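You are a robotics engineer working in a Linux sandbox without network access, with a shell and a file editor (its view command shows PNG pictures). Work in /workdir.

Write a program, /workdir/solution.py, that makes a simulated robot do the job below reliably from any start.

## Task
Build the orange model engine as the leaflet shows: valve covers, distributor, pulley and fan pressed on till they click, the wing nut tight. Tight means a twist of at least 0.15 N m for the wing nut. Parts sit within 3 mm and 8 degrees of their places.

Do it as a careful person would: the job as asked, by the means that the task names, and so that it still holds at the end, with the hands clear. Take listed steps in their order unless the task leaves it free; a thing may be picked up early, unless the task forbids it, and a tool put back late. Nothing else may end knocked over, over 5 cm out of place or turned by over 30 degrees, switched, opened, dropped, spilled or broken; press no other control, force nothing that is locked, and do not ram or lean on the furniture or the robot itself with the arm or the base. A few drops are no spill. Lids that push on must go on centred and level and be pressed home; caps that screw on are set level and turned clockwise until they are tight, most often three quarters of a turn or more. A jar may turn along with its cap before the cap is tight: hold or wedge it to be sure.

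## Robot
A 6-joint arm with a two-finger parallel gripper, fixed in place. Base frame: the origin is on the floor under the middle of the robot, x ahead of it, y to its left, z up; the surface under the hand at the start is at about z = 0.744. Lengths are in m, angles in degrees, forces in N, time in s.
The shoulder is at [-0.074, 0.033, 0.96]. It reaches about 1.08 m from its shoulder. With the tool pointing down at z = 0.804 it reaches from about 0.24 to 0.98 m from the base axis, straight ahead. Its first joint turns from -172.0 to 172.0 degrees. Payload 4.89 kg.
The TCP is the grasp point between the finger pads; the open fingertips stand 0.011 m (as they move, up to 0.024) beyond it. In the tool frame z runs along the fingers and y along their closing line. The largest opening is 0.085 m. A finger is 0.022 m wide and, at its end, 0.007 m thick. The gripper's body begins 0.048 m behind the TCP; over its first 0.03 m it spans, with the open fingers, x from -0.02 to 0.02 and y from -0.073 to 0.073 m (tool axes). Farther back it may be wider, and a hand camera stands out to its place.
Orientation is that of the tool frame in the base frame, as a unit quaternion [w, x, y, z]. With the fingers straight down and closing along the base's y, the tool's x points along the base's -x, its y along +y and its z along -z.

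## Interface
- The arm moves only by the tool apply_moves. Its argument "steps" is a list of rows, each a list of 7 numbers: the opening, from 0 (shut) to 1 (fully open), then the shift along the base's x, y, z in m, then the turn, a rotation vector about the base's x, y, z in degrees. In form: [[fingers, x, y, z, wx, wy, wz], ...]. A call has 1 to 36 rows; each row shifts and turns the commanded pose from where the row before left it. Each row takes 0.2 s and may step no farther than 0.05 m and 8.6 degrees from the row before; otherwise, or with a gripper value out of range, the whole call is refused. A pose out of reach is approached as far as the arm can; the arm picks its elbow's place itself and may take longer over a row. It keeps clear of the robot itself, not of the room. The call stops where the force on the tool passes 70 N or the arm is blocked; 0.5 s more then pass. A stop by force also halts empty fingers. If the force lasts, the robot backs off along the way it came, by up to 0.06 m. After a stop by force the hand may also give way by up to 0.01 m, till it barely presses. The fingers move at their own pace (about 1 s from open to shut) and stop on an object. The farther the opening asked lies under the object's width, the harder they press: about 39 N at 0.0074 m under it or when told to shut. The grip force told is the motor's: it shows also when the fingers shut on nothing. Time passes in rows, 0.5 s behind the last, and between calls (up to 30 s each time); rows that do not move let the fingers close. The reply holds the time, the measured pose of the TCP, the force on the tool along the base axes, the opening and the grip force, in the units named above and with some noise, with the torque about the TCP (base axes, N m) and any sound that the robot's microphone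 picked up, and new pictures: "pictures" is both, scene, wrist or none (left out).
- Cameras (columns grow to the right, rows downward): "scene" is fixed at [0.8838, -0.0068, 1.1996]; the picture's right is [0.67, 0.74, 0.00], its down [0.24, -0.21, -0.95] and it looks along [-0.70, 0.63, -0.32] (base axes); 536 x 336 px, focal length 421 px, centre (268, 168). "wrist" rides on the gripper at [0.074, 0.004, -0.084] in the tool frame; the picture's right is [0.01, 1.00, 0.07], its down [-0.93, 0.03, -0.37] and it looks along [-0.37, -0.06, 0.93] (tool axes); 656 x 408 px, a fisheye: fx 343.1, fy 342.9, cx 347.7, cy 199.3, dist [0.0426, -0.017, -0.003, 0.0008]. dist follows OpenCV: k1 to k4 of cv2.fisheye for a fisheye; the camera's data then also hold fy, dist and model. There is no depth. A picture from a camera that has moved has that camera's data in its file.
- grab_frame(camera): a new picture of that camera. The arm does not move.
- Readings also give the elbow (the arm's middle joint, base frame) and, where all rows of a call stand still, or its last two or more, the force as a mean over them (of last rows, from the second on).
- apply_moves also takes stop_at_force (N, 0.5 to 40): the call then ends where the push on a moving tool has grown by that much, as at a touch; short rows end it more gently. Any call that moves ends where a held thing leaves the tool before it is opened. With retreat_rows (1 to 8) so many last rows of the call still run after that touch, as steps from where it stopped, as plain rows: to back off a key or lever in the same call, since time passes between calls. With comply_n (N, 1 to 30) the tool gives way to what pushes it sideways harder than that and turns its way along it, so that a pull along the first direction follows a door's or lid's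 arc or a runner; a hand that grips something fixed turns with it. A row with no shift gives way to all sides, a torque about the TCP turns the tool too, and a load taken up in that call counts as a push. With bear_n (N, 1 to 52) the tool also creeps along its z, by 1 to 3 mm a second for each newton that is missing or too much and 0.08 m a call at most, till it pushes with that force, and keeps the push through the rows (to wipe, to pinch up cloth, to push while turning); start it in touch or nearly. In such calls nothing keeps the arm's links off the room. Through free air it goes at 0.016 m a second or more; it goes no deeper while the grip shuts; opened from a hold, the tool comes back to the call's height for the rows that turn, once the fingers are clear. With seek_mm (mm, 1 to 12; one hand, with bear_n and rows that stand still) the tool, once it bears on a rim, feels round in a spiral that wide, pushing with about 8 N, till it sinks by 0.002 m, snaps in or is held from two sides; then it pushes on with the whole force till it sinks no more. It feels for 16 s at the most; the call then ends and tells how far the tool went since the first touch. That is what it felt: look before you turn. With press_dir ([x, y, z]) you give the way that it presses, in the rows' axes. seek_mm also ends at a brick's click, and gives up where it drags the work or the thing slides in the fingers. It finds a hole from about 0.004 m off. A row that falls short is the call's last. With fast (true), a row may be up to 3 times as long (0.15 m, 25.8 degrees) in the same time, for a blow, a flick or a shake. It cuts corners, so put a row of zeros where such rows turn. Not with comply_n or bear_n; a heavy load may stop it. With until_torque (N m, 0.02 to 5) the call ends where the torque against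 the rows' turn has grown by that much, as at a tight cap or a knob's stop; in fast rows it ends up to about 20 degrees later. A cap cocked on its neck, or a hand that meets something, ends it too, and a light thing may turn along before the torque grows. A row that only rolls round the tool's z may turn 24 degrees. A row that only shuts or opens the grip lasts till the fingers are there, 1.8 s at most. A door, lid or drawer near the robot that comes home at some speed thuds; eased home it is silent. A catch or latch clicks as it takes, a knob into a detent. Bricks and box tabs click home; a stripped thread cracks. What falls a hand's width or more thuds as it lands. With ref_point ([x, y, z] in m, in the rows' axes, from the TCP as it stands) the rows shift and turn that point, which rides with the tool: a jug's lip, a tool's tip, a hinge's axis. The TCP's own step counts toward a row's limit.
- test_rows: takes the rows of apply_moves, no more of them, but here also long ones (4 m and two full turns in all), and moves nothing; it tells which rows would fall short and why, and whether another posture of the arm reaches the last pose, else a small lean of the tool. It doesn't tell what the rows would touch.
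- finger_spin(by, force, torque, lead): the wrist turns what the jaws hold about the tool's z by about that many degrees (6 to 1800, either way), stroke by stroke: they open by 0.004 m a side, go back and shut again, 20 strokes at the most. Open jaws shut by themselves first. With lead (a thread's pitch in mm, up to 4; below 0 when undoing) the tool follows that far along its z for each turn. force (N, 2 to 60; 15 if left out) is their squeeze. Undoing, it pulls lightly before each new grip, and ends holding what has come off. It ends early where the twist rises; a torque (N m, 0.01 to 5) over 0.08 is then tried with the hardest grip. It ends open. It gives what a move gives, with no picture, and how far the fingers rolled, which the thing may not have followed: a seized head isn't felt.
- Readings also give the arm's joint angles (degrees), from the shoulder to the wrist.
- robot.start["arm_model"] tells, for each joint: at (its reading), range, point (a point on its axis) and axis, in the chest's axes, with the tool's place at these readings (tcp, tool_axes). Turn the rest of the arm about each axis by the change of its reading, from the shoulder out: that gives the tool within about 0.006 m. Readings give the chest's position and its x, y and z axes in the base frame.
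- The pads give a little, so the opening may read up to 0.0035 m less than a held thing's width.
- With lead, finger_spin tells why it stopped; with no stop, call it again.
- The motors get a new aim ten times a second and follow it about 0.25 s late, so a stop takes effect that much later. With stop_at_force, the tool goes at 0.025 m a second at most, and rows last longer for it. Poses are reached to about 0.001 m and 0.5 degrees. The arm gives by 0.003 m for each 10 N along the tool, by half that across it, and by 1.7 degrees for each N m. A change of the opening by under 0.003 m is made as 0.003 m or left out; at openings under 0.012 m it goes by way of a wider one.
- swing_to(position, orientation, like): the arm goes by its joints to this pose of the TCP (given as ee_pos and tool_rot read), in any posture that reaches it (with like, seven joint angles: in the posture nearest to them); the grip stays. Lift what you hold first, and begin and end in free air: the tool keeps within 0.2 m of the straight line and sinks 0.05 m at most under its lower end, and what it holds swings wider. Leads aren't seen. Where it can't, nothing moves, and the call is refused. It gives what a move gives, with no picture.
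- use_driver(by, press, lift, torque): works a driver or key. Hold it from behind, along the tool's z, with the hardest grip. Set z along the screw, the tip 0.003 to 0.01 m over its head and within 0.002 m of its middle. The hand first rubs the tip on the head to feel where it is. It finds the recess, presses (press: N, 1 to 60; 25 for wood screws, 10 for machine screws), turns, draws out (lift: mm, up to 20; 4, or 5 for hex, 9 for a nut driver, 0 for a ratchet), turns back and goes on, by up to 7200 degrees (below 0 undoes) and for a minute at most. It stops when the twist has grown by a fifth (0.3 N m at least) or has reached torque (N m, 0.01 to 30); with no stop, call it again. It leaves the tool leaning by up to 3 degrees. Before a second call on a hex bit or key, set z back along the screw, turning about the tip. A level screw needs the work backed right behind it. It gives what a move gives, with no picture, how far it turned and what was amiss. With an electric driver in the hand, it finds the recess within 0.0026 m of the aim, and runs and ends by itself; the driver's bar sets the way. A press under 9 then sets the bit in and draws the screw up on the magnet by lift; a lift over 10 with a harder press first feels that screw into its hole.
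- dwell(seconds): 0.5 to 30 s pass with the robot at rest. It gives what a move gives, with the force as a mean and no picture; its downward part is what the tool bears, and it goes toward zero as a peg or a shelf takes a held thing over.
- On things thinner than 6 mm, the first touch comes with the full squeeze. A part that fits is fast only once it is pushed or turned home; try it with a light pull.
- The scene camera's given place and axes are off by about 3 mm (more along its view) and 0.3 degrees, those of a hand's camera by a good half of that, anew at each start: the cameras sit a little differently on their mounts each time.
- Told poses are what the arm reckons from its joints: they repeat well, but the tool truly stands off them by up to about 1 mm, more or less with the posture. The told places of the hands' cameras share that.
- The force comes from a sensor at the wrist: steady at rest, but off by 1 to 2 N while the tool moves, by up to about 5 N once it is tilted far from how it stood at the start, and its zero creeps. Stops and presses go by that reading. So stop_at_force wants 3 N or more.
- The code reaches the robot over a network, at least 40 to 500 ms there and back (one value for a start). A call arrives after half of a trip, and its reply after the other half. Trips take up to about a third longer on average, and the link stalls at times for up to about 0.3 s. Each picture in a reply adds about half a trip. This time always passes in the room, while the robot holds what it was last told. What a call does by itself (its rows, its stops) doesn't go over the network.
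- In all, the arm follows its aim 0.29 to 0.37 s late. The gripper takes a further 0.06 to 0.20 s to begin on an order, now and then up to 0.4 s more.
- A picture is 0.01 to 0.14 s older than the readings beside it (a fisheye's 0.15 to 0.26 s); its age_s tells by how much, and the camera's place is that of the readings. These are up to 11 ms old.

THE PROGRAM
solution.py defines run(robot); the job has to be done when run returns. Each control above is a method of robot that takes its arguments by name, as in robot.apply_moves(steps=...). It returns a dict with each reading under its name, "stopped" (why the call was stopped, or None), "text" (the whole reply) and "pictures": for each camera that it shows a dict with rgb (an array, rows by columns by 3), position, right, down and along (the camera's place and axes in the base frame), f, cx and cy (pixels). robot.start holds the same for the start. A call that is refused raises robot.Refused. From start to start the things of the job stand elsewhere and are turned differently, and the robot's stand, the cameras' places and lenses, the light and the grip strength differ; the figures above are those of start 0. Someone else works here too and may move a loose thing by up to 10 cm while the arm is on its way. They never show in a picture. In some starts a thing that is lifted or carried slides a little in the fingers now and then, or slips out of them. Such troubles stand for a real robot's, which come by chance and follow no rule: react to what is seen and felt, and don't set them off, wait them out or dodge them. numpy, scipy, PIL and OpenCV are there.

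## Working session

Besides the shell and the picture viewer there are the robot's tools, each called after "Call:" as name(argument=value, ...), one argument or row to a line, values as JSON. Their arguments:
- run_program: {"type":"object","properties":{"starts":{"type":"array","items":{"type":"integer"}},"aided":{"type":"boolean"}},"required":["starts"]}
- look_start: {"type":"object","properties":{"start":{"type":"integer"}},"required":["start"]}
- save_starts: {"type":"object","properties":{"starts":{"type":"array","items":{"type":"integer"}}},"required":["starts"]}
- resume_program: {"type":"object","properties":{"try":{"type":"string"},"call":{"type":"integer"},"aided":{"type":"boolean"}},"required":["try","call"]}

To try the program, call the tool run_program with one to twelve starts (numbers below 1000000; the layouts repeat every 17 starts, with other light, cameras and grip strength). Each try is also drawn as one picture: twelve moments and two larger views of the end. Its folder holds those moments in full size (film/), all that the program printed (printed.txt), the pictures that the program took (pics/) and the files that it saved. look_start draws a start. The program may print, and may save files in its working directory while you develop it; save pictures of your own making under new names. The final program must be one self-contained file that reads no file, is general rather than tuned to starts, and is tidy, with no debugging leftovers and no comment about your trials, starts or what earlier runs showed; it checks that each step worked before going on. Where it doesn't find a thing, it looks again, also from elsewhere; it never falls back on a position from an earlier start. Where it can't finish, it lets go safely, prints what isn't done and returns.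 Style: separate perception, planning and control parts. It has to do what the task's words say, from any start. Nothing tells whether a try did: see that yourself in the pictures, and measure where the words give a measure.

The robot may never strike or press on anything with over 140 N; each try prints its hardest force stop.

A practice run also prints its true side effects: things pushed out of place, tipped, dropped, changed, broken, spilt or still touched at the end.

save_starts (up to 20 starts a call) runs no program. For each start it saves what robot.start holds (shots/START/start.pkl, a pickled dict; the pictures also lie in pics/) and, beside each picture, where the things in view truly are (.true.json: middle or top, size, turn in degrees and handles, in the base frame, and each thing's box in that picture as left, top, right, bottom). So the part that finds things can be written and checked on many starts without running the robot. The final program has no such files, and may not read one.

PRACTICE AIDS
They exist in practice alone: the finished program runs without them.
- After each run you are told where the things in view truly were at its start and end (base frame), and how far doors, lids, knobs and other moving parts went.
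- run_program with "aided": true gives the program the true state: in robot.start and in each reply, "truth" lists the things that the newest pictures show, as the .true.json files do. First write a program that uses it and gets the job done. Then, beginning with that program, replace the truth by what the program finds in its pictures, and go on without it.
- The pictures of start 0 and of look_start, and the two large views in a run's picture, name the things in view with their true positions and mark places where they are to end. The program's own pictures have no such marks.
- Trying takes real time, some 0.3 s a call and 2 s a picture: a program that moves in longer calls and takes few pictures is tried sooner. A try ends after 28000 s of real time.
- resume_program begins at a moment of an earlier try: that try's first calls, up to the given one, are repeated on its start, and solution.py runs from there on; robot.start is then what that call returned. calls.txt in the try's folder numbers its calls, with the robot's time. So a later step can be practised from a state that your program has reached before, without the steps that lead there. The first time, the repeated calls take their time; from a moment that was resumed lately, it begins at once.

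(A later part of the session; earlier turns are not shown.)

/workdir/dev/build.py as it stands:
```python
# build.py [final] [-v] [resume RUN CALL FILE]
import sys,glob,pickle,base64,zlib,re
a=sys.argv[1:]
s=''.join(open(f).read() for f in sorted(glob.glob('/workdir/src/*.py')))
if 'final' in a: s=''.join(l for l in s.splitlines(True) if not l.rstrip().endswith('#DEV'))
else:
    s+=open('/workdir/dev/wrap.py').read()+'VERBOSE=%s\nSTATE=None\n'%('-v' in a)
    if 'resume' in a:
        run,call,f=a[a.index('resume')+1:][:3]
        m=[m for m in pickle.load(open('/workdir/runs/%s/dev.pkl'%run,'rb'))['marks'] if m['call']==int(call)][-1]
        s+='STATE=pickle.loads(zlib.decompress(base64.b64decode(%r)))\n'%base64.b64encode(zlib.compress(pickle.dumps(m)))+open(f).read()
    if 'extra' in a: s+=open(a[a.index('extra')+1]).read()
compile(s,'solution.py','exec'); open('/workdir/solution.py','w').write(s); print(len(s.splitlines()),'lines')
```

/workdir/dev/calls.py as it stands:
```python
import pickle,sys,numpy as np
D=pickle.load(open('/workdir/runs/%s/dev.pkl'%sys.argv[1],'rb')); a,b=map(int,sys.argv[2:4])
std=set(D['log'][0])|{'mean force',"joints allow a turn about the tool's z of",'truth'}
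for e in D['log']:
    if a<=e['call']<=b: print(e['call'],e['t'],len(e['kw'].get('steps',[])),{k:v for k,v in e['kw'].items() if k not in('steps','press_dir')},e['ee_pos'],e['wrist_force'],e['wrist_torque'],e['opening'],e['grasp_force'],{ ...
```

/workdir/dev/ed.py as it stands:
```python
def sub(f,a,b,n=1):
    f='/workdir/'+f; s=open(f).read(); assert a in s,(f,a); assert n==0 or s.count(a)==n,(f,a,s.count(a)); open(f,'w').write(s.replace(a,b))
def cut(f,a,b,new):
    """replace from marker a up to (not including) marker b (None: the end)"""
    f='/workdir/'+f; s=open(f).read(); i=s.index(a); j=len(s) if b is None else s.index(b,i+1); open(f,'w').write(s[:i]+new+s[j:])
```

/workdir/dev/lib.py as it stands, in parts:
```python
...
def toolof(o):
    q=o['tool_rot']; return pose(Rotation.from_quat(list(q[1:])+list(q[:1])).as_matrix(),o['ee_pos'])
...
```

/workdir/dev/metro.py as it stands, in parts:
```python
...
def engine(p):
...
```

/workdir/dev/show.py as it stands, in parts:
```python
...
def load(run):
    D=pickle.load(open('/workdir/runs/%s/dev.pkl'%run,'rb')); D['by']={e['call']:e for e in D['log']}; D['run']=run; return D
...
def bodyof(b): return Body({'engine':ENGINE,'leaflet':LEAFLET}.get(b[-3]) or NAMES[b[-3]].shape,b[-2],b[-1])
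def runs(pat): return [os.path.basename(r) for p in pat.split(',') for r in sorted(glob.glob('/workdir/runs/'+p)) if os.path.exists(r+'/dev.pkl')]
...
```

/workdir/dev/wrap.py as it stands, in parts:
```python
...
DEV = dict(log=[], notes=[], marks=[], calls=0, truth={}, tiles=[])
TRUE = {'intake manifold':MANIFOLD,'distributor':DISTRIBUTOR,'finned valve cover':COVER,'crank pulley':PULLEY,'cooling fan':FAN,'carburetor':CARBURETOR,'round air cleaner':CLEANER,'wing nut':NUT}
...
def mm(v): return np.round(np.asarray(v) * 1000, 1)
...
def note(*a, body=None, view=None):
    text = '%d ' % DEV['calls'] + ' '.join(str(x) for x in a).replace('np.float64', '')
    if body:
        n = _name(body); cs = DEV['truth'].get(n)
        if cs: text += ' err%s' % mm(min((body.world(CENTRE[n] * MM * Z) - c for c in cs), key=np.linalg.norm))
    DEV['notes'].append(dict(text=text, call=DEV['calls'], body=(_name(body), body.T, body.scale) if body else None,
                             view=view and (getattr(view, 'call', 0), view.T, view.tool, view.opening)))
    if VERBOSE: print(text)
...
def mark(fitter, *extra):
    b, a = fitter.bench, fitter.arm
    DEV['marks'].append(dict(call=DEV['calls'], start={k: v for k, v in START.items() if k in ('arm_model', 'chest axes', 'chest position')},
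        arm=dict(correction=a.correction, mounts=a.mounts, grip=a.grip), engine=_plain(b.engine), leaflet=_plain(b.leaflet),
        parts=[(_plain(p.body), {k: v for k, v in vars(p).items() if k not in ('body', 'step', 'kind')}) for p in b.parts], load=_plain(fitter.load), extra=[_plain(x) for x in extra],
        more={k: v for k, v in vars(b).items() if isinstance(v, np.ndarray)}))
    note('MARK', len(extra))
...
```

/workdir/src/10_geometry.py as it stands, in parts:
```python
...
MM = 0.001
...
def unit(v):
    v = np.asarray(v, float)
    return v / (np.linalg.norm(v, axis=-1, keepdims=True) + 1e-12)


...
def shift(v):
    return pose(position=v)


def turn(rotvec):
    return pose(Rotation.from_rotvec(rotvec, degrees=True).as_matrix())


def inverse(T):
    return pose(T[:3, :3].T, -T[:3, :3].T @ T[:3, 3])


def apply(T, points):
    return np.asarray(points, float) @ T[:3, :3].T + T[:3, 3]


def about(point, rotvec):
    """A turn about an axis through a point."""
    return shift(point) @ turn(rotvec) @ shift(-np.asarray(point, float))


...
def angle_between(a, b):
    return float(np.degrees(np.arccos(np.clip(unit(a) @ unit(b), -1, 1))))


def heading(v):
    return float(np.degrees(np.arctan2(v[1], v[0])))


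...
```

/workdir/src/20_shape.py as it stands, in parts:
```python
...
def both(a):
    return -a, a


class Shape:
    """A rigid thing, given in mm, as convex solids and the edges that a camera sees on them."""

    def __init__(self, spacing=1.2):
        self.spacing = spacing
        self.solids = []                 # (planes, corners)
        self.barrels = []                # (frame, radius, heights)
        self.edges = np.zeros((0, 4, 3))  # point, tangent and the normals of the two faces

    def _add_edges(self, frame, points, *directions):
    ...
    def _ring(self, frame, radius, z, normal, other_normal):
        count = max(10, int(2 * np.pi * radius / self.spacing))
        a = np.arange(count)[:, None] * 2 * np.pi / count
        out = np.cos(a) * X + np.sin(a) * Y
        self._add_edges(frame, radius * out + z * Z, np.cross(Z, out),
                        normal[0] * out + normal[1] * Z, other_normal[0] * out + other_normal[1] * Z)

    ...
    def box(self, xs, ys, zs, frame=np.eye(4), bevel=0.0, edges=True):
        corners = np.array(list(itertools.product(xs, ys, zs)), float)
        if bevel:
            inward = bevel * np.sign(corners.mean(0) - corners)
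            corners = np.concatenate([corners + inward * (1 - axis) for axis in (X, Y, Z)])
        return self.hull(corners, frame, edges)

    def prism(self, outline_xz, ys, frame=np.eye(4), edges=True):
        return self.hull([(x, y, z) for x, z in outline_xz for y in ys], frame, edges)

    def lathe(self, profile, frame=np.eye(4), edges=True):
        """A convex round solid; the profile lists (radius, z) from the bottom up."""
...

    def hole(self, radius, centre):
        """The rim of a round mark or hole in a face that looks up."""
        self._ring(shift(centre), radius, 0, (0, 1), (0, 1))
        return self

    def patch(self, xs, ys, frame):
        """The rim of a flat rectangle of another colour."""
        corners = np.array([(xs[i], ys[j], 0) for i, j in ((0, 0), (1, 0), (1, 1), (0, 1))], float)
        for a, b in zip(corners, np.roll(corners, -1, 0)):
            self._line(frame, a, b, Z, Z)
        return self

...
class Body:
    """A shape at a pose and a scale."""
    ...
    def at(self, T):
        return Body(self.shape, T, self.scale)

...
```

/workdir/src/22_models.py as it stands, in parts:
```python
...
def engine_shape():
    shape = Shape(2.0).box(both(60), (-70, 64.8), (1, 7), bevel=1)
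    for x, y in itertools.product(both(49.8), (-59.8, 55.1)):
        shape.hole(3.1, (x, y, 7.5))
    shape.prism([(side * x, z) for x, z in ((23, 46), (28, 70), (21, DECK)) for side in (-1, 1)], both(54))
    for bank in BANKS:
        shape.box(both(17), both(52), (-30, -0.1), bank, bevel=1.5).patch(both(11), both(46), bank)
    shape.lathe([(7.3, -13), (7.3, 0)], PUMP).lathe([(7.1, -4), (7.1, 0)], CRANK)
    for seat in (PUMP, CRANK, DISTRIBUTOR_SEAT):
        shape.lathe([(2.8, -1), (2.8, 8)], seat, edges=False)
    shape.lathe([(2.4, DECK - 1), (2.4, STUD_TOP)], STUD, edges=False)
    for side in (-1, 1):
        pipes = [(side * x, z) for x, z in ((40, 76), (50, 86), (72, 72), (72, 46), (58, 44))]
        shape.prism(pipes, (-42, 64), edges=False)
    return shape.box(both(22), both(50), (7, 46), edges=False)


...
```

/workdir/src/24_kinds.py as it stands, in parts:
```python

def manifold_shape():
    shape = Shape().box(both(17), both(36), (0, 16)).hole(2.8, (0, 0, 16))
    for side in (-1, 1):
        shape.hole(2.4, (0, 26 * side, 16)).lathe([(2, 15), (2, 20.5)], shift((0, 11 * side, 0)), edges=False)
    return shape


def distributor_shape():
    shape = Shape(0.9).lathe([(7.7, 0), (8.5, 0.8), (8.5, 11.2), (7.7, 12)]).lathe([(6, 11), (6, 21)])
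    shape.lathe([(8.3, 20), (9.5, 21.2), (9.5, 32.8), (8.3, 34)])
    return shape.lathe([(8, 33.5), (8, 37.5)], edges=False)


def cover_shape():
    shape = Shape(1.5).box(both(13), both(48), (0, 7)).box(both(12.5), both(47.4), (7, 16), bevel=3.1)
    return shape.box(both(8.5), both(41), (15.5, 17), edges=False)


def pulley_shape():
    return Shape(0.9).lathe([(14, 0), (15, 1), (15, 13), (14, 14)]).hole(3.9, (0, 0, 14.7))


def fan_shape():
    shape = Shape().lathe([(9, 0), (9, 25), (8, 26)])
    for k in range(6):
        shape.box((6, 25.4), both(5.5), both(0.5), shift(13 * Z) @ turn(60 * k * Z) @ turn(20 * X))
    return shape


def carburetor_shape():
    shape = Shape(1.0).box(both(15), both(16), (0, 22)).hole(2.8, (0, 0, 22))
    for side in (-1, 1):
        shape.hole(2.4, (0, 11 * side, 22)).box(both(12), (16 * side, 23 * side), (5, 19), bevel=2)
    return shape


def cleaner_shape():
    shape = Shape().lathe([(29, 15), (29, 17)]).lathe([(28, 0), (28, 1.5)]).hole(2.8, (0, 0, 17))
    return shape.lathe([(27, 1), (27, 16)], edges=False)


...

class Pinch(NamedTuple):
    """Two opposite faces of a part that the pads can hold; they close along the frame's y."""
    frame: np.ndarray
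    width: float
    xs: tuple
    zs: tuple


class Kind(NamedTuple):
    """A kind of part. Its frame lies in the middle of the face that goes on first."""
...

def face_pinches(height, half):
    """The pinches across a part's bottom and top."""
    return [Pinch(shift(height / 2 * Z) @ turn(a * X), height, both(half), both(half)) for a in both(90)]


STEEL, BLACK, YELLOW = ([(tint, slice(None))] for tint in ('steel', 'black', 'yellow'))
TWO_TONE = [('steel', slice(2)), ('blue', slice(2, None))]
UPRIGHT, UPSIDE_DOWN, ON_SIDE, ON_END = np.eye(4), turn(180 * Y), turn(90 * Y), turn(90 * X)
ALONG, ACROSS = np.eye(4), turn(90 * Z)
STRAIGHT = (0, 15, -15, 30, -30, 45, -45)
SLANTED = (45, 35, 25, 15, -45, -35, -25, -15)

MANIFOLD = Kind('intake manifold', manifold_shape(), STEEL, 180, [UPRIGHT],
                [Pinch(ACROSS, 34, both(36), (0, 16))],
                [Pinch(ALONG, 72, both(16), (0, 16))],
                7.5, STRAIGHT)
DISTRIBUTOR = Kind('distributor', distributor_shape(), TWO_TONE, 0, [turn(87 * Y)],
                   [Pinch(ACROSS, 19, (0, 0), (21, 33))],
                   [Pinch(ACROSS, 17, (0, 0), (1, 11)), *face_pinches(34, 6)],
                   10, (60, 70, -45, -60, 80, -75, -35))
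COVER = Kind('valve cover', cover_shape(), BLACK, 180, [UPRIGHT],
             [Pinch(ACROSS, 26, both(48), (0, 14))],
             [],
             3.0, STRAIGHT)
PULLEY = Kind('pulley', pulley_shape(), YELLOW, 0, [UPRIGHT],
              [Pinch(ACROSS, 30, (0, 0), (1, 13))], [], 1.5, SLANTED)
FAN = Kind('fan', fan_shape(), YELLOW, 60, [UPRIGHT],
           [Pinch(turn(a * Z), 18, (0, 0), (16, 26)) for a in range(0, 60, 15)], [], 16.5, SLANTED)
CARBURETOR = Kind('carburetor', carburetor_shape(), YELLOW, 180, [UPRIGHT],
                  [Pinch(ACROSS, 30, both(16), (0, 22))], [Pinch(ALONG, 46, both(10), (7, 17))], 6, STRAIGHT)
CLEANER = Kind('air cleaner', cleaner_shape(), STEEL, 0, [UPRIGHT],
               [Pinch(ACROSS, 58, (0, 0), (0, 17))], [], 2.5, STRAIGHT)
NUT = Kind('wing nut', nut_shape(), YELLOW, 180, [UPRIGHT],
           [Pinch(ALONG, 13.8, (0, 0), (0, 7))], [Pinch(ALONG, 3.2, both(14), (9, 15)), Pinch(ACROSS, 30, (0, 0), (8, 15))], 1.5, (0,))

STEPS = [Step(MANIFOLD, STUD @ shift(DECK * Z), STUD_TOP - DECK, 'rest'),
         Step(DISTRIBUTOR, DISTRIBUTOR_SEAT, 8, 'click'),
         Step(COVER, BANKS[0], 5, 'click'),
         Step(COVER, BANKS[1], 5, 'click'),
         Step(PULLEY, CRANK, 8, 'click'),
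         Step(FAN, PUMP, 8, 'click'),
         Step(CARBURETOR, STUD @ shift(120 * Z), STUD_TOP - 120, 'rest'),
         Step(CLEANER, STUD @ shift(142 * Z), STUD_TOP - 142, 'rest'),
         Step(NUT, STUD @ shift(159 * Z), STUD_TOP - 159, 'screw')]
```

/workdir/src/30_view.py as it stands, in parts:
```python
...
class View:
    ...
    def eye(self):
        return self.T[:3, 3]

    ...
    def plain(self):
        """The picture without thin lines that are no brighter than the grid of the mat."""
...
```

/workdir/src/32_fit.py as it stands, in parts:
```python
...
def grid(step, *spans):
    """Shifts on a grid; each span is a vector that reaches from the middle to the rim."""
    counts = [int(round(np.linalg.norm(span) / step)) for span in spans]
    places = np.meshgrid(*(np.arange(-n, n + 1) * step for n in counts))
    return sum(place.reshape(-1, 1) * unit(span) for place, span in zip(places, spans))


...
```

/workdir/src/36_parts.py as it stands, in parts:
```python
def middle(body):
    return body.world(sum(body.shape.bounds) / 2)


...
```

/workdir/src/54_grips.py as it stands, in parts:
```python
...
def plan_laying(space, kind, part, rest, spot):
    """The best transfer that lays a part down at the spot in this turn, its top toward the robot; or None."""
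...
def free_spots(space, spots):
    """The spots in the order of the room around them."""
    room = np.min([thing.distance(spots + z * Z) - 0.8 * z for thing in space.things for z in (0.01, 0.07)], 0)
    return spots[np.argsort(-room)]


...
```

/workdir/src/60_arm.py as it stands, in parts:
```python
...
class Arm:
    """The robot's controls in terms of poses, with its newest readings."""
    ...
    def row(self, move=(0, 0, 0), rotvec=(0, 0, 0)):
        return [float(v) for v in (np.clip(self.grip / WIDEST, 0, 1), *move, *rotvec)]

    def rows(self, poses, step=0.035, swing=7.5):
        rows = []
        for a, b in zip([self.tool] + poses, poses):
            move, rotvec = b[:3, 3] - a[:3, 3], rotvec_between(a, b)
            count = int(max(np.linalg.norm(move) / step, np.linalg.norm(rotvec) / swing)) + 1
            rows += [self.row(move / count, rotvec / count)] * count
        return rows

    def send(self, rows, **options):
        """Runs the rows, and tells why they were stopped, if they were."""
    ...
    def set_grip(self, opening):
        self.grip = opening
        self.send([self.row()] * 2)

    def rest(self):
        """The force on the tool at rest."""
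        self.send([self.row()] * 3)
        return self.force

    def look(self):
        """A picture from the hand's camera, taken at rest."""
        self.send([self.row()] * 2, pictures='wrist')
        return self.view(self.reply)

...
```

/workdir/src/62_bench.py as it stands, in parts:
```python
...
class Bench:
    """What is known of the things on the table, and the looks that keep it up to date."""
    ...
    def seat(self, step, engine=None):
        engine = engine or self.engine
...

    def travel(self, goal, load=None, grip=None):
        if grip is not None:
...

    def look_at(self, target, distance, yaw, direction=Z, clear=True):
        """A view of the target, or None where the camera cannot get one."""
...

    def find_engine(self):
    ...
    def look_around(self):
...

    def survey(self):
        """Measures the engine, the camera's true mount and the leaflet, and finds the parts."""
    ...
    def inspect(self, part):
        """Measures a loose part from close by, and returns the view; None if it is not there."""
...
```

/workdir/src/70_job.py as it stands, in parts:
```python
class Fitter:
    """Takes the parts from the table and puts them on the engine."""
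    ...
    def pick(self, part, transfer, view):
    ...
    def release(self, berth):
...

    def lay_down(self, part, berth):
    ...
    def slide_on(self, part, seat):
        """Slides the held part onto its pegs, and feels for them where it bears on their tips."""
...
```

Call:
resume_program(
  try="014_start3",
  call=306,
  aided=true,
)

```text
start 3: the program ran to its end; ended at 930 s after 101 calls; force stops 0; side effects: none; picture: runs/015_start3/film.png
truly, at the start (base frame, m): intake manifold middle [0.397, 0.47, 0.747], turned 145.0 degrees; carburetor middle [0.509, 0.437, 0.747], turned 60.0 degrees; round air cleaner middle [0.527, 0.585, 0.745], turned -15.0 degrees; distributor middle [0.302, 0.425, 0.746], turned 38.0 degrees; finned valve cover middle [0.018, 0.54, 0.744], turned 72.0 degrees; finned valve cover middle [0.418, 0.583, 0.744], turned -81.0 degrees; crank pulley middle [0.423, 0.387, 0.744], turned -93.0 degrees; cooling fan middle [0.189, 0.447, 0.749], turned 1.0 degrees; wing nut middle [0.161, 0.605, 0.744], turned -47.0 degrees
truly, at the end (base frame, m): intake manifold middle [0.288, 0.578, 0.845], turned 169.0 degrees; carburetor middle [0.289, 0.578, 0.861], turned 169.0 degrees; round air cleaner middle [0.289, 0.579, 0.879], turned 5.0 degrees; distributor middle [0.28, 0.531, 0.852], turned -139.0 degrees; finned valve cover middle [0.329, 0.563, 0.837], turned 169.0 degrees; finned valve cover middle [0.245, 0.579, 0.837], turned -11.0 degrees; crank pulley middle [0.276, 0.511, 0.79], turned -11.0 degrees; cooling fan middle [0.273, 0.497, 0.82], turned -11.0 degrees; wing nut middle [0.289, 0.578, 0.895], turned -51.0 degrees; model engine leaflet middle [0.332, 0.801, 0.868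], turned -11.0 degrees
truly, parts that move: flat teal box right side turns from 90 (shut) to 0 (open) degrees: 0 at the start, 0 to 0 on the way, 0 at the end; flat teal box right front ear turns from 90 (shut) to 0 (open) degrees: -0 at the start, -0 to -0 on the way, -0 at the end; flat teal box right back ear turns from 90 (shut) to 0 (open) degrees: 0 at the start, 0 to 0 on the way, 0 at the end; flat teal box right lid wing turns from 90 (shut) to 0 (open) degrees: 0 at the start, 0 to 0 on the way, 0 at the end; flat teal box front wall turns from 90 (shut) to 0 (open) degrees: -0 at the start, -0 to -0 on the way, -0 at the end; flat teal box wall top turns from 90 (shut) to 0 (open) degrees: -0 at the start, -0 to -0 on the way, -0 at the end; flat teal box inner wall turns from 90 (shut) to 0 (open) degrees: 0 at the start, 0 to 0 on the way, 0 at the end
 0.11 0.02] 90.0 12.4  None
  z 4.9 6.2
turn 180 3.7 [-2.4 -2.3 -0.6] [-0.08  0.22  0.03] 90.1 12.4  None
  z 3.9 5.1
turn 180 3.6 [-2.7  2.5 -0.6] [-0.04  0.1   0.03] 90.0 12.4  None
  z 3.9 4.0
turn 180 3.7 [-3.3  1.1  0. ] [-0.02  0.18  0.02] 89.9 12.4  None
  z 2.9 5.3
turn 180 3.6 [-2.3 -2.6  0.4] [0.07 0.15 0.03] 89.7 12.4  None
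  z 2.9 5.6
turn 180 3.8 [-2.3 -2.2 -0.4] [-0.06  0.25  0.03] 90.1 12.4  None
  z 2.9 3.0
turn 180 3.6 [-0.6  3.2 -0.4] [0.   0.11 0.02] 90.2 12.4  None
  z 1.9 4.1
turn 180 3.7 [-3.2 -2.2 -0.6] [-0.02  0.02  0.03] 89.7 12.4  None
  z 1.9 3.6
turn 180 7.0 [-1.1 -2.5  5.4] [0.04 0.13 0.04] 89.8 3.2  None
  z 1.9 5.4
turn 180 7.1 [-5.4 -5.4  6.7] [-0.07  0.22  0.04] 89.9 3.2  None
  z 0.9 4.7
turn 180 7.1 [-3.6 -8.3  6.6] [-0.03  0.23  0.04] 89.8 2.9  None
  z 0.9 4.8
turn 180 6.9 [ 0.1 -0.5  0.6] [-0.01  0.12 -0.08] 12.0 3.2 stopped in row 14: the torque grew by the amount asked; the  None
fine 6.9 [ 0.91 -0.47 -0.56] [0.02 0.13 0.09] 15.6 3.2  None
fine 7.0 [ 1.12 -0.64 -0.85] [0.03 0.17 0.12] 19.6 3.2  None
fine 7.0 [ 0.84 -0.57 -0.63] [0.01 0.1  0.15] 23.5 3.2  None
fine 7.0 [ 1.04 -0.68 -0.64] [0.03 0.07 0.19] 27.5 3.2  None
fine 7.0 [ 0.99 -0.78 -0.54] [0.09 0.14 0.21] 31.4 3.2  None
fine 7.0 [ 1.14 -0.92 -0.75] [0.12 0.11 0.23] 35.2 3.2  None
fine 7.0 [ 1.12 -0.48 -0.64] [ 0.05 -0.02  0.28] 39.1 3.2  None
fine 7.0 [ 1.32 -0.68 -0.15] [0.03 0.27 0.29] 43.4 3.2  None
fine 7.0 [ 1.51 -0.44 -0.76] [0.06 0.   0.34] 47.2 3.2  None
fine 7.0 [ 0.88 -0.71 -0.66] [0.08 0.   0.38] 51.3 3.2  None
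fine 7.0 [ 1.17 -0.92 -0.73] [0.07 0.24 0.39] 55.0 3.2  None
fine 7.0 [ 0.85 -0.51 -0.55] [ 0.03 -0.1   0.46] 59.1 3.2  None
fine 7.0 [ 0.7  -0.55 -0.58] [0.04 0.15 0.49] 62.9 3.2  None
fine 7.0 [ 1.19 -0.61 -0.33] [0.05 0.16 0.56] 67.0 3.2  None
fine 7.0 [ 1.59 -1.09 -0.66] [0.11 0.28 0.54] 70.7 3.2  None
fine 7.0 [ 1.98 -2.8  -0.28] [0.13 0.12 0.6 ] 75.0 3.6  None
fine 7.0 [ 2.14 -2.68 -0.49] [0.   0.01 0.62] 78.7 3.6  None
fine 7.0 [ 1.92 -1.55 -0.93] [0.03 0.1  0.64] 82.8 3.6  None
fine 7.0 [ 2.72 -4.01 -0.45] [0.02 0.11 0.69] 86.6 3.6  None
fine 7.0 [ 2.53 -3.82 -0.82] [-0.03  0.    0.74] 90.5 3.6  None
fine 7.0 [ 3.09 -3.83 -0.64] [0.05 0.19 0.77] 94.3 3.6  None
fine 7.0 [ 2.74 -4.47 -0.59] [0.06 0.13 0.82] 98.1 3.6  None
fine 7.0 [ 2.83 -4.8  -0.61] [0.18 0.25 0.87] 102.5 4.0  None
fine 7.0 [ 2.8  -4.18 -0.71] [0.06 0.17 0.9 ] 106.5 4.3  None
fine 7.1 [ 3.03 -4.12 -0.58] [-0.06  0.04  0.92] 110.1 4.8  None
calls 407 real 372s cpu 2s
```

```bash
cd /workdir && python dev/show.py '014_start3' '^(149 load|160 insp|167 load|169 load|218 load|220 load|214 preg|248 load|250 load|267 load|260 ins|303 load)' 480 4 1.15
```

```text
(no output)
```

View /workdir/tmp/a.png

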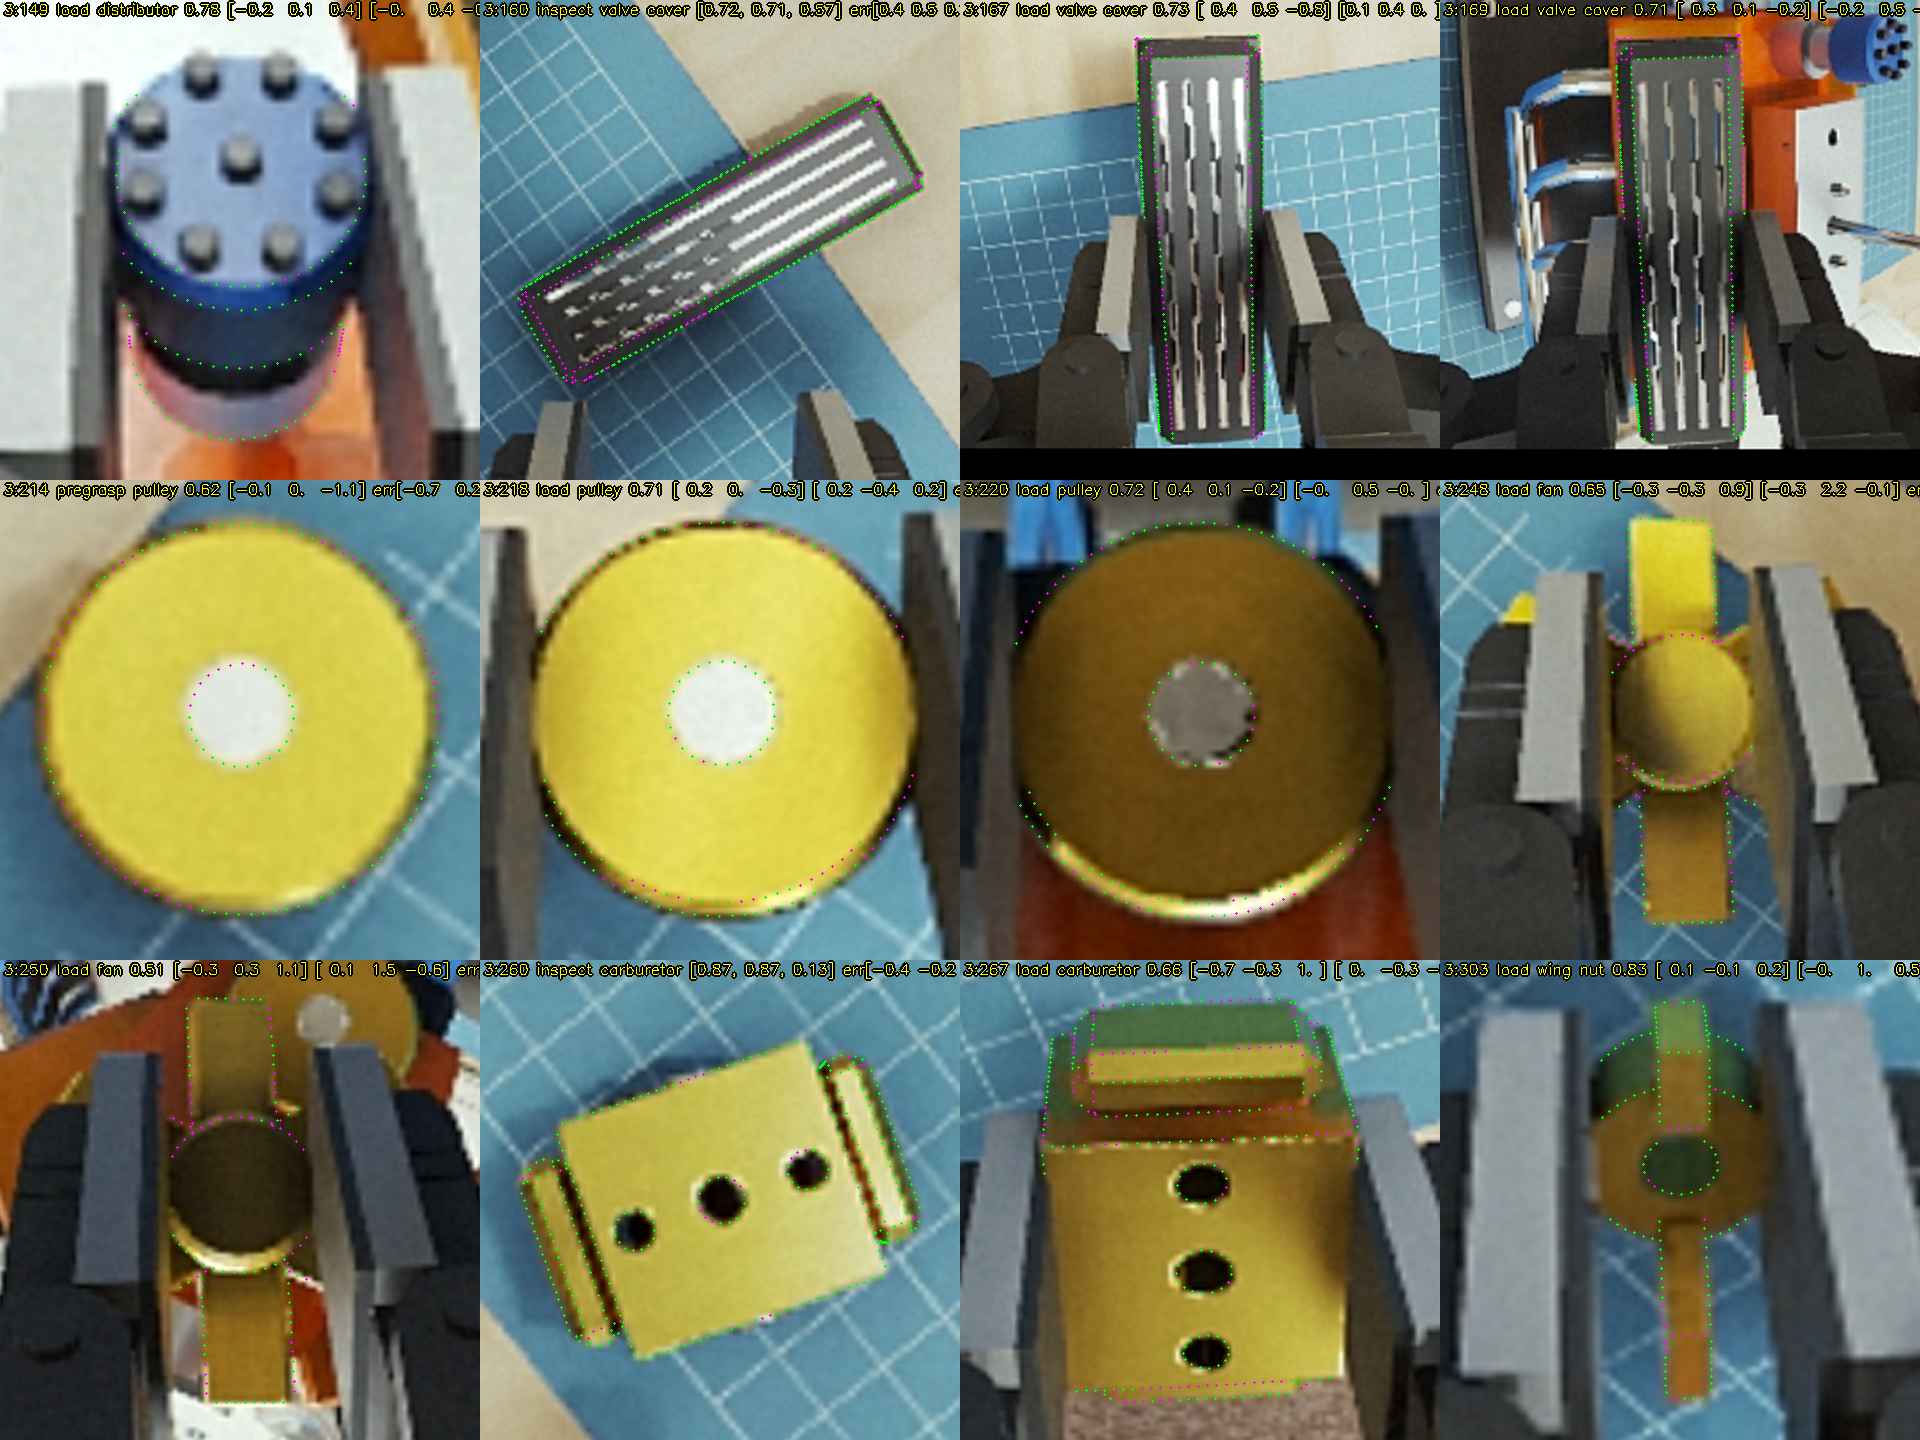

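```bash
cd /workdir && cat > dev/slide.py <<'E'
exec(open('/workdir/dev/show.py').read())
CENTRE = {'intake manifold':10.25,'distributor':17,'finned valve cover':8,'crank pulley':7,'cooling fan':13,'carburetor':11,'round air cleaner':8.5,'wing nut':7.4}
def carries(D):
    """(name, prior load, [load notes before any peck])"""
    out=[]; cur=None
    for n in D['notes']:
        w=n['text'].split()[1]
        if w=='pregrasp': pre=n
        if w=='grip': b=bodyof(pre['body']); T=toolof(D['by'][n['call']]); cur=[]; out.append((pre['body'][0],b.at(inverse(T)@b.T),cur,pre,T))
        if w=='load' and cur is not None: cur.append(n)
        if w=='peck': cur=None
    return out
def true(D,n):
    b=bodyof(n['body']); ts=[t for t in D['by'][n['view'][0]].get('truth') or [] if t['name']==n['body'][0]]
    return min(ts,key=lambda t:np.linalg.norm(t['centre']-middle(b))) if ts else None
if sys.argv[0].endswith('slide.py'):
  for run in runs(sys.argv[1]):
    D=load(run); quiet=0
    for name,L,ns,pre,T0 in carries(D):
        if not true(D,pre): continue
        c0=apply(inverse(T0),true(D,pre)['centre']); s=''; big=False
        for n in ns:
            T=n['view'][2]; t=true(D,n)
            if not t: continue
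            d=(apply(inverse(T),t['centre'])-c0)*1e3; a=t['tilt']-angle_between((T@L.T)[:3,2],Z)
            s+=' %s %.0f |'%(np.round(d,1),a); big|=max(abs(d[0]),abs(d[2]))>1.5 or abs(a)>1.5
        if big: print(run,pre['call'],name,s)
        else: quiet+=1
    print(run,'quiet',quiet)
E
python dev/slide.py '010*,014*'
```

```text
010_start12 21 intake manifold  [0.6 0.7 0.3] -0 | [1.2 0.1 4.7] 0 | [1.2 0.6 4.9] -0 |
010_start12 40 distributor  [-0.   0.1 -0.2] 0 | [ 0.4 -0.1  0.3] 1 | [-9.8  0.3 -9. ] -14 |
010_start12 59 finned valve cover  [-0.   0.  -0.6] -1 | [ 0.7 -0.6  1.3] -1 | [ 0.8  0.2 -2.7] 0 |
010_start12 quiet 1
014_start14 111 finned valve cover  [-0.3 -0.1  0.1] -1 | [-0.7 -0.6  1.8] -1 |
014_start14 quiet 4
014_start15 52 distributor  [ 0.2 -1.6  0.3] -1 | [-0.4 -1.1  0.3] -2 |
014_start15 106 finned valve cover  [-0.1 -0.2  0.6] -2 | [-0.6 -0.6  0.2] 1 |
014_start15 280 round air cleaner  [-0.2 -1.  -0.5] 179 | [-0.3 -1.5 -1. ] 179 |
014_start15 quiet 13
014_start3 quiet 10
014_start6 185 distributor  [ 0.1 -1.1  0.1] -2 | [-0.6 -0.7 -0.1] -1 |
014_start6 quiet 13
014_start8 quiet 5
014_start9 37 intake manifold  [-0.2 -0.4 -0.5] -0 | [-1.6 -1.1  0.3] 0 |
014_start9 56 distributor  [-1.4  1.6  0.3] -1 | [-2.4  2.   0. ] 0 |
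014_start9 quiet 9
```

```bash
cd /workdir && cat > tmp/r2.py <<'E'
def resumed(f, part, transfer, seat):
    arm=f.arm; idle=arm.rest(); f.slide_on(part,seat); ax=seat[:3,2]
    def say(t,look=True):
        F=seat[:3,:3].T@(arm.force-idle); h=arm.reply.get('heard'); g=arm.reply['grasp_force']
        if look: arm.look()
        e=[x for x in DEV['log'][-1].get('truth') or [] if x['name']=='crank pulley']
        print(t,mm((inverse(seat)@arm.tool@f.load.T)[:3,3]),F,h,g,mm(arm.opening),e and look and (mm(apply(inverse(seat),e[0]['centre'])),e[0]['tilt']))
    print(seat[:3,:3].T@Z); say('on')
    for k in range(2): arm.send([arm.row(-2*MM*ax)]+[arm.row()]*2); say('push',False)
    arm.send([arm.row(3.5*MM*ax)]+[arm.row()]*2); say('back')
    arm.set_grip(transfer.width+.006); say('open'); arm.robot.dwell(seconds=5); say('5s'); arm.robot.dwell(seconds=15); say('20s')
    arm.set_grip(0); say('shut')
    for k in range(6):
        arm.send([arm.row(-2.5*MM*ax)]+[arm.row()]*2); c=arm.clicks; say('push',False)
        if c: break
    say('end')
E
python dev/build.py resume 014_start14 138 tmp/r2.py
```

```text
1788 lines
```

Call:
resume_program(
  try="014_start14",
  call=138,
  aided=true,
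)

```text
start 14: the program ran to its end; ended at 403 s after 21 calls; force stops 0; side effects: v8 pulley is still touched; picture: runs/016_start14/film.png
truly, at the start (base frame, m): intake manifold middle [0.092, 0.475, 0.754], turned 59.0 degrees; carburetor middle [-0.047, 0.575, 0.755], turned -11.0 degrees; round air cleaner middle [0.426, 0.655, 0.752], turned -83.0 degrees; distributor middle [0.369, 0.49, 0.753], turned -66.0 degrees; finned valve cover middle [0.086, 0.674, 0.752], turned 157.0 degrees; finned valve cover middle [0.354, 0.601, 0.752], turned -177.0 degrees; crank pulley middle [0.07, 0.565, 0.751], turned -54.0 degrees; cooling fan middle [0.447, 0.559, 0.756], turned 57.0 degrees; wing nut middle [0.299, 0.494, 0.751], turned 38.0 degrees
truly, at the end (base frame, m): intake manifold middle [0.196, 0.614, 0.85], turned 4.0 degrees; carburetor middle [-0.047, 0.575, 0.755], turned -11.0 degrees; round air cleaner middle [0.426, 0.655, 0.752], turned -83.0 degrees; distributor middle [0.2, 0.567, 0.856], turned -102.0 degrees; finned valve cover middle [0.239, 0.609, 0.843], turned -176.0 degrees; finned valve cover middle [0.155, 0.604, 0.843], turned -177.0 degrees; crank pulley middle [0.201, 0.548, 0.796], turned 4.0 degrees; cooling fan middle [0.447, 0.559, 0.756], turned 57.0 degrees; wing nut middle [0.299, 0.494, 0.751], turned 38.0 degrees; model engine leaflet middle [0.182, 0.84, 0.876], turned 4.0 degrees; boxed car middle [-0.221, 0.618, 0.76], turned 142.0 degrees
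[-0.  1.  0.]
on [-0.5 -0.5 -4.3] [ 0.8  -4.04  2.36] None 30.6 27.5 (array([ 0.6, -0. ,  8.4]), 90)
push [-0.4 -0.6 -4.3] [ 0.68 -4.2  10.15] None 30.4 27.5 False
push [-0.4 -0.6 -4.3] [ 0.9  -4.08 15.08] None 30.6 27.5 False
back [-0.5 -0.5 -4.4] [ 0.46 -4.74  6.76] None 30.1 27.5 (array([ 0.6, -0. ,  8.4]), 90)
open [-0.5 -0.4 -4.5] [ 0.24 -0.08  0.33] None 0.1 34.0 (array([ 0.6, -0. ,  8.4]), 91)
5s [-0.5 -0.4 -4.5] [0.22 0.13 0.15] None 0.1 34.0 (array([ 0.6, -0. ,  8.4]), 91)
20s [-0.5 -0.4 -4.5] [0.23 0.15 0.11] None 0.0 34.0 (array([ 0.6, -0. ,  8.4]), 91)
shut [-0.5 -0.3 -4.3] [0.2  0.29 0.21] None 37.8 27.5 (array([ 0.6, -0. ,  8.4]), 91)
push [-0.3 -0.3 -4.4] [-0.45  0.21 10.62] None 37.4 27.5 False
push [-0.2 -0.4 -4.5] [ 0.47  0.51 18.13] None 37.6 27.5 False
push [-0.2 -0.5 -4.6] [ 0.44  0.7  26.93] None 37.5 27.5 False
push [-0.2 -0.3 -5.7] [-0.33  1.05 30.98] snap 37.2 27.5 False
end [-0.3 -0.4 -5.7] [-0.33  1.05 30.98] snap 37.2 27.5 (array([ 0.7, -0. ,  6.5]), 90)
calls 159 real 61s cpu 1s
```

```bash
cd /workdir && python dev/calls.py 016_start14 138 144; cat runs/016_start14/notes.txt; python dev/calls.py 014_start14 132 140; sed -n '135,141p' runs/014_start14/calls.txt | cut -c1-200
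```

```text
138 348.9 0 {} [0.2031, 0.5121, 0.8054] [-0.3, -3.0, -1.1] [0.32, -0.05, -0.06] 0.0275 30.3 {}
139 350.5 3 {} [0.2032, 0.5122, 0.8056] [-0.5, -2.9, -1.3] [0.34, -0.07, -0.09] 0.0275 30.5 {}
140 351.9 2 {} [0.203, 0.5105, 0.8064] [-0.3, -2.9, -1.3] [0.35, -0.03, -0.06] 0.0275 30.0 {}
141 354.8 10 {'stop_at_force': 6} [0.2018, 0.5282, 0.8053] [0.6, -5.3, -5.2] [0.26, -0.03, -0.02] 0.0275 30.6 {}
142 356.2 2 {'pictures': 'wrist'} [0.2018, 0.5282, 0.8053] [0.2, -5.6, -5.9] [0.27, -0.03, -0.03] 0.0275 29.8 {}
143 357.9 3 {} [0.2018, 0.5283, 0.8054] [1.2, -13.5, -5.6] [0.21, -0.02, 0.01] 0.0275 30.4 {}
144 359.5 3 {} [0.2018, 0.5283, 0.8054] [1.5, -18.3, -5.3] [0.17, -0.05, -0.02] 0.0275 30.6 {}
141 peck [-0.4 -0.5 -4.3] [ 0.28 -5.2   5.32] False None
132 333.4 8 {'stop_at_force': 6} [0.0665, 0.5737, 0.7677] [2.2, 2.8, 0.1] [-0.29, 0.2, -0.2] 0.044 0.1 {}
133 335.4 2 {} [0.0669, 0.5742, 0.769] [2.6, 2.0, 2.9] [-0.32, 0.26, -0.27] 0.0275 30.9 {}
134 337.1 4 {} [0.0671, 0.5739, 0.8023] [2.5, 3.0, -0.4] [-0.34, 0.27, -0.31] 0.0275 30.8 {}
135 338.5 2 {'pictures': 'wrist'} [0.0672, 0.574, 0.8022] [2.3, 3.0, -0.4] [-0.34, 0.26, -0.28] 0.0275 30.4 {}
136 345.9 30 {} [0.2032, 0.5049, 0.8066] [-0.5, -2.9, -0.8] [0.32, -0.05, -0.07] 0.0275 30.1 {}
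137 347.3 2 {'pictures': 'wrist'} [0.2033, 0.505, 0.8067] [-0.5, -2.8, -0.5] [0.28, -0.05, -0.06] 0.0275 30.3 {}
138 348.9 2 {'stop_at_force': 6} [0.2031, 0.512, 0.8049] [-0.3, -3.0, -1.1] [0.32, -0.05, -0.06] 0.0275 30.6 {}
139 350.3 2 {} [0.203, 0.5106, 0.8061] [-0.5, -2.8, -1.3] [0.34, -0.04, -0.08] 0.0275 30.5 {}
140 352.9 10 {'stop_at_force': 6} [0.2026, 0.5221, 0.807] [-0.4, -4.1, -0.7] [0.35, -0.04, -0.07] 0.0275 29.9 {'stopped in row 9': 'the force on the tool changed by as much as w'}
135 338.5 s apply_moves
136 345.9 s apply_moves
137 347.3 s apply_moves
138 348.9 s apply_moves
139 350.3 s apply_moves
140 352.9 s apply_moves
141 355.9 s apply_moves
```

```bash
cd /workdir && cp -r src tmp/src_v1 && cat > tmp/e.py <<'E'
exec(open('dev/ed.py').read())
# ---- shapes
sub('src/20_shape.py','''        self.edges = np.zeros((0, 4, 3))  # point, tangent and the normals of the two faces
''','''        self.spots = []                  # (frame, marked)
        self.edges = np.zeros((0, 4, 3))  # point, tangent and the normals of the two faces
''')
cut('src/20_shape.py','    def hole(self','    def patch(self','''    def hole(self, radius, frame):
        """The rim of a round mark or hole in a face."""
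        self._ring(frame, radius, 0, (0, 1), (0, 1))
        return self

    def bore(self, radius, y, height):
        return self.hole(radius, on_top(y, height)).hole(radius, underneath(y))

    def spot(self, frame, marked):
        """A place that tells one face from another, by being marked or plain."""
        self.spots.append((frame, marked))
        return self

''')
sub('src/20_shape.py','''class Shape:''','''def on_top(y, height):
    return shift((0, y, height))


def underneath(y):
    return shift(y * Y) @ turn(180 * Y)


class Shape:''')
sub('src/22_models.py',"shape.hole(3.1, (x, y, 7.5))","shape.hole(3.1, shift((x, y, 7.5)))")
cut('src/24_kinds.py','def manifold_shape','class Pinch','''def manifold_shape():
    shape = Shape().box(both(17), both(36), (0, 16)).bore(2.8, 0, 16)
    for side in (-1, 1):
        shape.bore(2.4, 26 * side, 16).lathe([(2, 15), (2, 21)], shift(11 * side * Y))
        shape.spot(on_top(11 * side, 16.5), True).spot(underneath(11 * side), False)
    return shape


def distributor_shape():
    shape = Shape(0.9).lathe([(7.7, 0), (8.5, 0.8), (8.5, 11.2)]).lathe([(6, 11), (6, 21)]).hole(2.9, underneath(0))
    shape.lathe([(8.3, 20), (9.5, 21.2), (9.5, 32.8), (8.3, 34)])
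    return shape.lathe([(7.5, 33.5), (7.5, 37.5)], edges=False)


def cover_shape():
    shape = Shape(1.5).box(both(13), both(48), (0, 7)).box(both(12.5), both(47.4), (7, 16), bevel=3.1)
    for y in (-18, -6, 6, 18):
        shape.spot(on_top(y, 16.5), True).spot(underneath(y), False)
    return shape.box(both(8.5), both(41), (15.5, 17), edges=False)


def pulley_shape():
    shape = Shape(0.9).lathe([(14, 0), (15, 1), (15, 13), (14, 14)])
    shape.hole(3.9, on_top(0, 14.7)).spot(on_top(0, 14.7), False)
    return shape.hole(2.9, underneath(0)).spot(underneath(0), True)


def fan_shape():
    shape = Shape().lathe([(9, 0), (9, 25), (8, 26)]).spot(on_top(0, 26), False)
    for k in range(6):
        shape.box((6, 25.4), both(5.5), both(0.5), shift(13 * Z) @ turn(60 * k * Z) @ turn(20 * X))
    return shape.hole(2.9, underneath(0)).spot(underneath(0), True)


def carburetor_shape():
    shape = Shape(1.0).box(both(15), both(16), (0, 22)).bore(2.8, 0, 22)
    for side in (-1, 1):
        shape.bore(2.4, 11 * side, 22).box(both(12), (16 * side, 23 * side), (5, 19), bevel=2)
    return shape


def cleaner_shape():
    shape = Shape().lathe([(29, 14.5), (29, 17)]).lathe([(29, 0), (29, 2.5)]).bore(2.8, 0, 17)
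    return shape.lathe([(27.5, 1), (27.5, 16)], edges=False)


def nut_shape():
    shape = Shape(0.7).lathe([(6.9, 0), (6.9, 6.9)]).bore(2.6, 0, 6.9)
    for side in (np.eye(4), turn(180 * Z)):
        shape.prism([(4, 1), (14.3, 7.8), (15.1, 14.8), (9, 14.7), (4, 6)], both(1.6), side)
    return shape


''')
cut('src/24_kinds.py',"MANIFOLD = Kind","STEPS = ",'''MANIFOLD = Kind('intake manifold', manifold_shape(), STEEL, 180,
                [UPRIGHT, ON_SIDE, ON_END, turn(162 * Y), UPSIDE_DOWN],
                [Pinch(ACROSS, 34, both(36), (0, 16))],
                [Pinch(ALONG, 72, both(16), (0, 16))],
                7.5, STRAIGHT)
DISTRIBUTOR = Kind('distributor', distributor_shape(), TWO_TONE, 0,
                   [turn(87 * Y), UPRIGHT, UPSIDE_DOWN],
                   [Pinch(ACROSS, 19, (0, 0), (21, 33))],
                   [Pinch(ACROSS, 17, (0, 0), (1, 11)), *face_pinches(34, 6, 6)],
                   10, (60, 70, -45, -60, 80, -75, -35))
COVER = Kind('valve cover', cover_shape(), BLACK, 180,
             [UPRIGHT, ON_END, ON_SIDE, UPSIDE_DOWN],
             [Pinch(ACROSS, 26, both(48), (0, 14))],
             face_pinches(16, 10, 44),
             3.0, STRAIGHT)
PULLEY = Kind('pulley', pulley_shape(), YELLOW, 0,
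              [UPRIGHT, ON_SIDE, UPSIDE_DOWN],
              [Pinch(ACROSS, 30, (0, 0), (1, 13))],
              face_pinches(14, 10, 10),
              1.5, SLANTED)
FAN = Kind('fan', fan_shape(), YELLOW, 60,
           [UPRIGHT, turn(38 * X), ON_END, turn(142 * X), UPSIDE_DOWN],
           [Pinch(turn(a * Z), 18, (0, 0), (16, 26)) for a in range(0, 60, 15)],
           [Pinch(turn(a * Z), 18, (0, 0), (0, 10)) for a in range(0, 60, 15)],
           16.5, SLANTED)
CARBURETOR = Kind('carburetor', carburetor_shape(), YELLOW, 180,
                  [UPRIGHT, ON_SIDE, ON_END, UPSIDE_DOWN],
                  [Pinch(ACROSS, 30, both(16), (0, 22))],
                  [Pinch(ALONG, 46, both(10), (7, 17))],
                  6, STRAIGHT)
CLEANER = Kind('air cleaner', cleaner_shape(), STEEL, 0,
               [UPRIGHT, ON_SIDE],
               [Pinch(ACROSS, 58, (0, 0), (0, 17))],
               face_pinches(17, 20, 20),
               2.5, STRAIGHT)
NUT = Kind('wing nut', nut_shape(), YELLOW, 180,
           [UPRIGHT, ON_END, turn(125 * X), UPSIDE_DOWN],
           [Pinch(ALONG, 13.8, (0, 0), (0, 7))],
           [Pinch(ALONG, 3.2, both(14), (9, 15)), Pinch(ACROSS, 30, (0, 0), (8, 15))],
           1.5, (0,))

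''')
cut('src/24_kinds.py',"def face_pinches","STEEL, BLACK",'''def face_pinches(height, half_x, half_y):
    """The pinches across a part's bottom and top."""
    return [Pinch(shift(height / 2 * Z) @ turn(a * X), height, both(half_x), both(half_y)) for a in both(90)]


''')
E
python tmp/e.py
cat > tmp/x1.py <<'E'
def _run(robot):
    arm = Arm(robot); bench = Bench(arm); f = Fitter(arm, bench); rng=np.random.default_rng(int(abs(robot.start['pictures']['scene']['position'][0])*1e5))
    bench.find_engine(); bench.survey(); mark(f)
    for part in bench.parts:
        name=[n for n,k in TRUE.items() if k is part.kind][0]
        try:
            rests=part.kind.rests[:]; del part.kind.rests[1:]
            view=part.body and bench.inspect(part); part.kind.rests[:]=rests
            if not view: continue
            space=bench.space(part); spot=free_spots(space, apply(bench.engine.T, grid(0.02, 0.18 * X, 0.04 * Y) - 0.06 * Y))[0]
            gentle=rng.random()<.35
            tr=plan_laying(space,part.kind,part.body,{'distributor':UPSIDE_DOWN,'cooling fan':ON_END}.get(name,rests[1]),spot)
            if not tr: print(name,'no plan'); continue
            f.measure_load=lambda *a: None
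            f.pick(part,tr,view)
            if gentle: f.lay_down(part,tr.target)
            else:
                T=tr.target.tool; ax=unit(np.cross(Z,tr.target.part[:3,2])+1e-6*T[:3,1]); h=rng.uniform(.04,.1)
                bench.travel(shift(h*Z)@T,f.load); arm.send(arm.rows([about(arm.tool[:3,3],rng.uniform(5,22)*ax+rng.normal(0,5,3))@arm.tool])); f.release(tr.target)
            def tru(): return min([t for t in DEV['log'][-1]['truth'] if t['name']==name],key=lambda t:np.linalg.norm(t['centre']-spot),default=None)
            bench.look_at(spot,.3,heading(spot)); t=tru()
            if not t: print(name,'gone'); continue
            c=np.array(t['centre']); part.body=Body(part.kind.shape,shift(c-middle(Body(part.kind.shape,tr.target.part)))@tr.target.part,bench.engine.scale)
            print(name[-8:],'gentle' if gentle else 'drop',t['tilt'],round((c[2]-spot[2])*1e3/bench.engine.scale),round(np.linalg.norm((c-spot)[:2])*1e3),end='; ')
            y=heading(c)+rng.uniform(-45,45)
            for d in (0,.65,-.65):
                v=bench.look_at(c,.17,y,Z+d*turn((y+90)*Z)[:3,0],False)
                if v: note('rest',name,t['tilt'],body=part.body,view=v)
            mark(f)
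        except Setback as e:
            print(name,e); f.load=None; arm.set_grip(.085); arm.send([arm.row(.02*Z)]*4)
    for v in bench.look_around(): note('around',view=v)
E
python dev/build.py extra tmp/x1.py
```

```text
1843 lines
```

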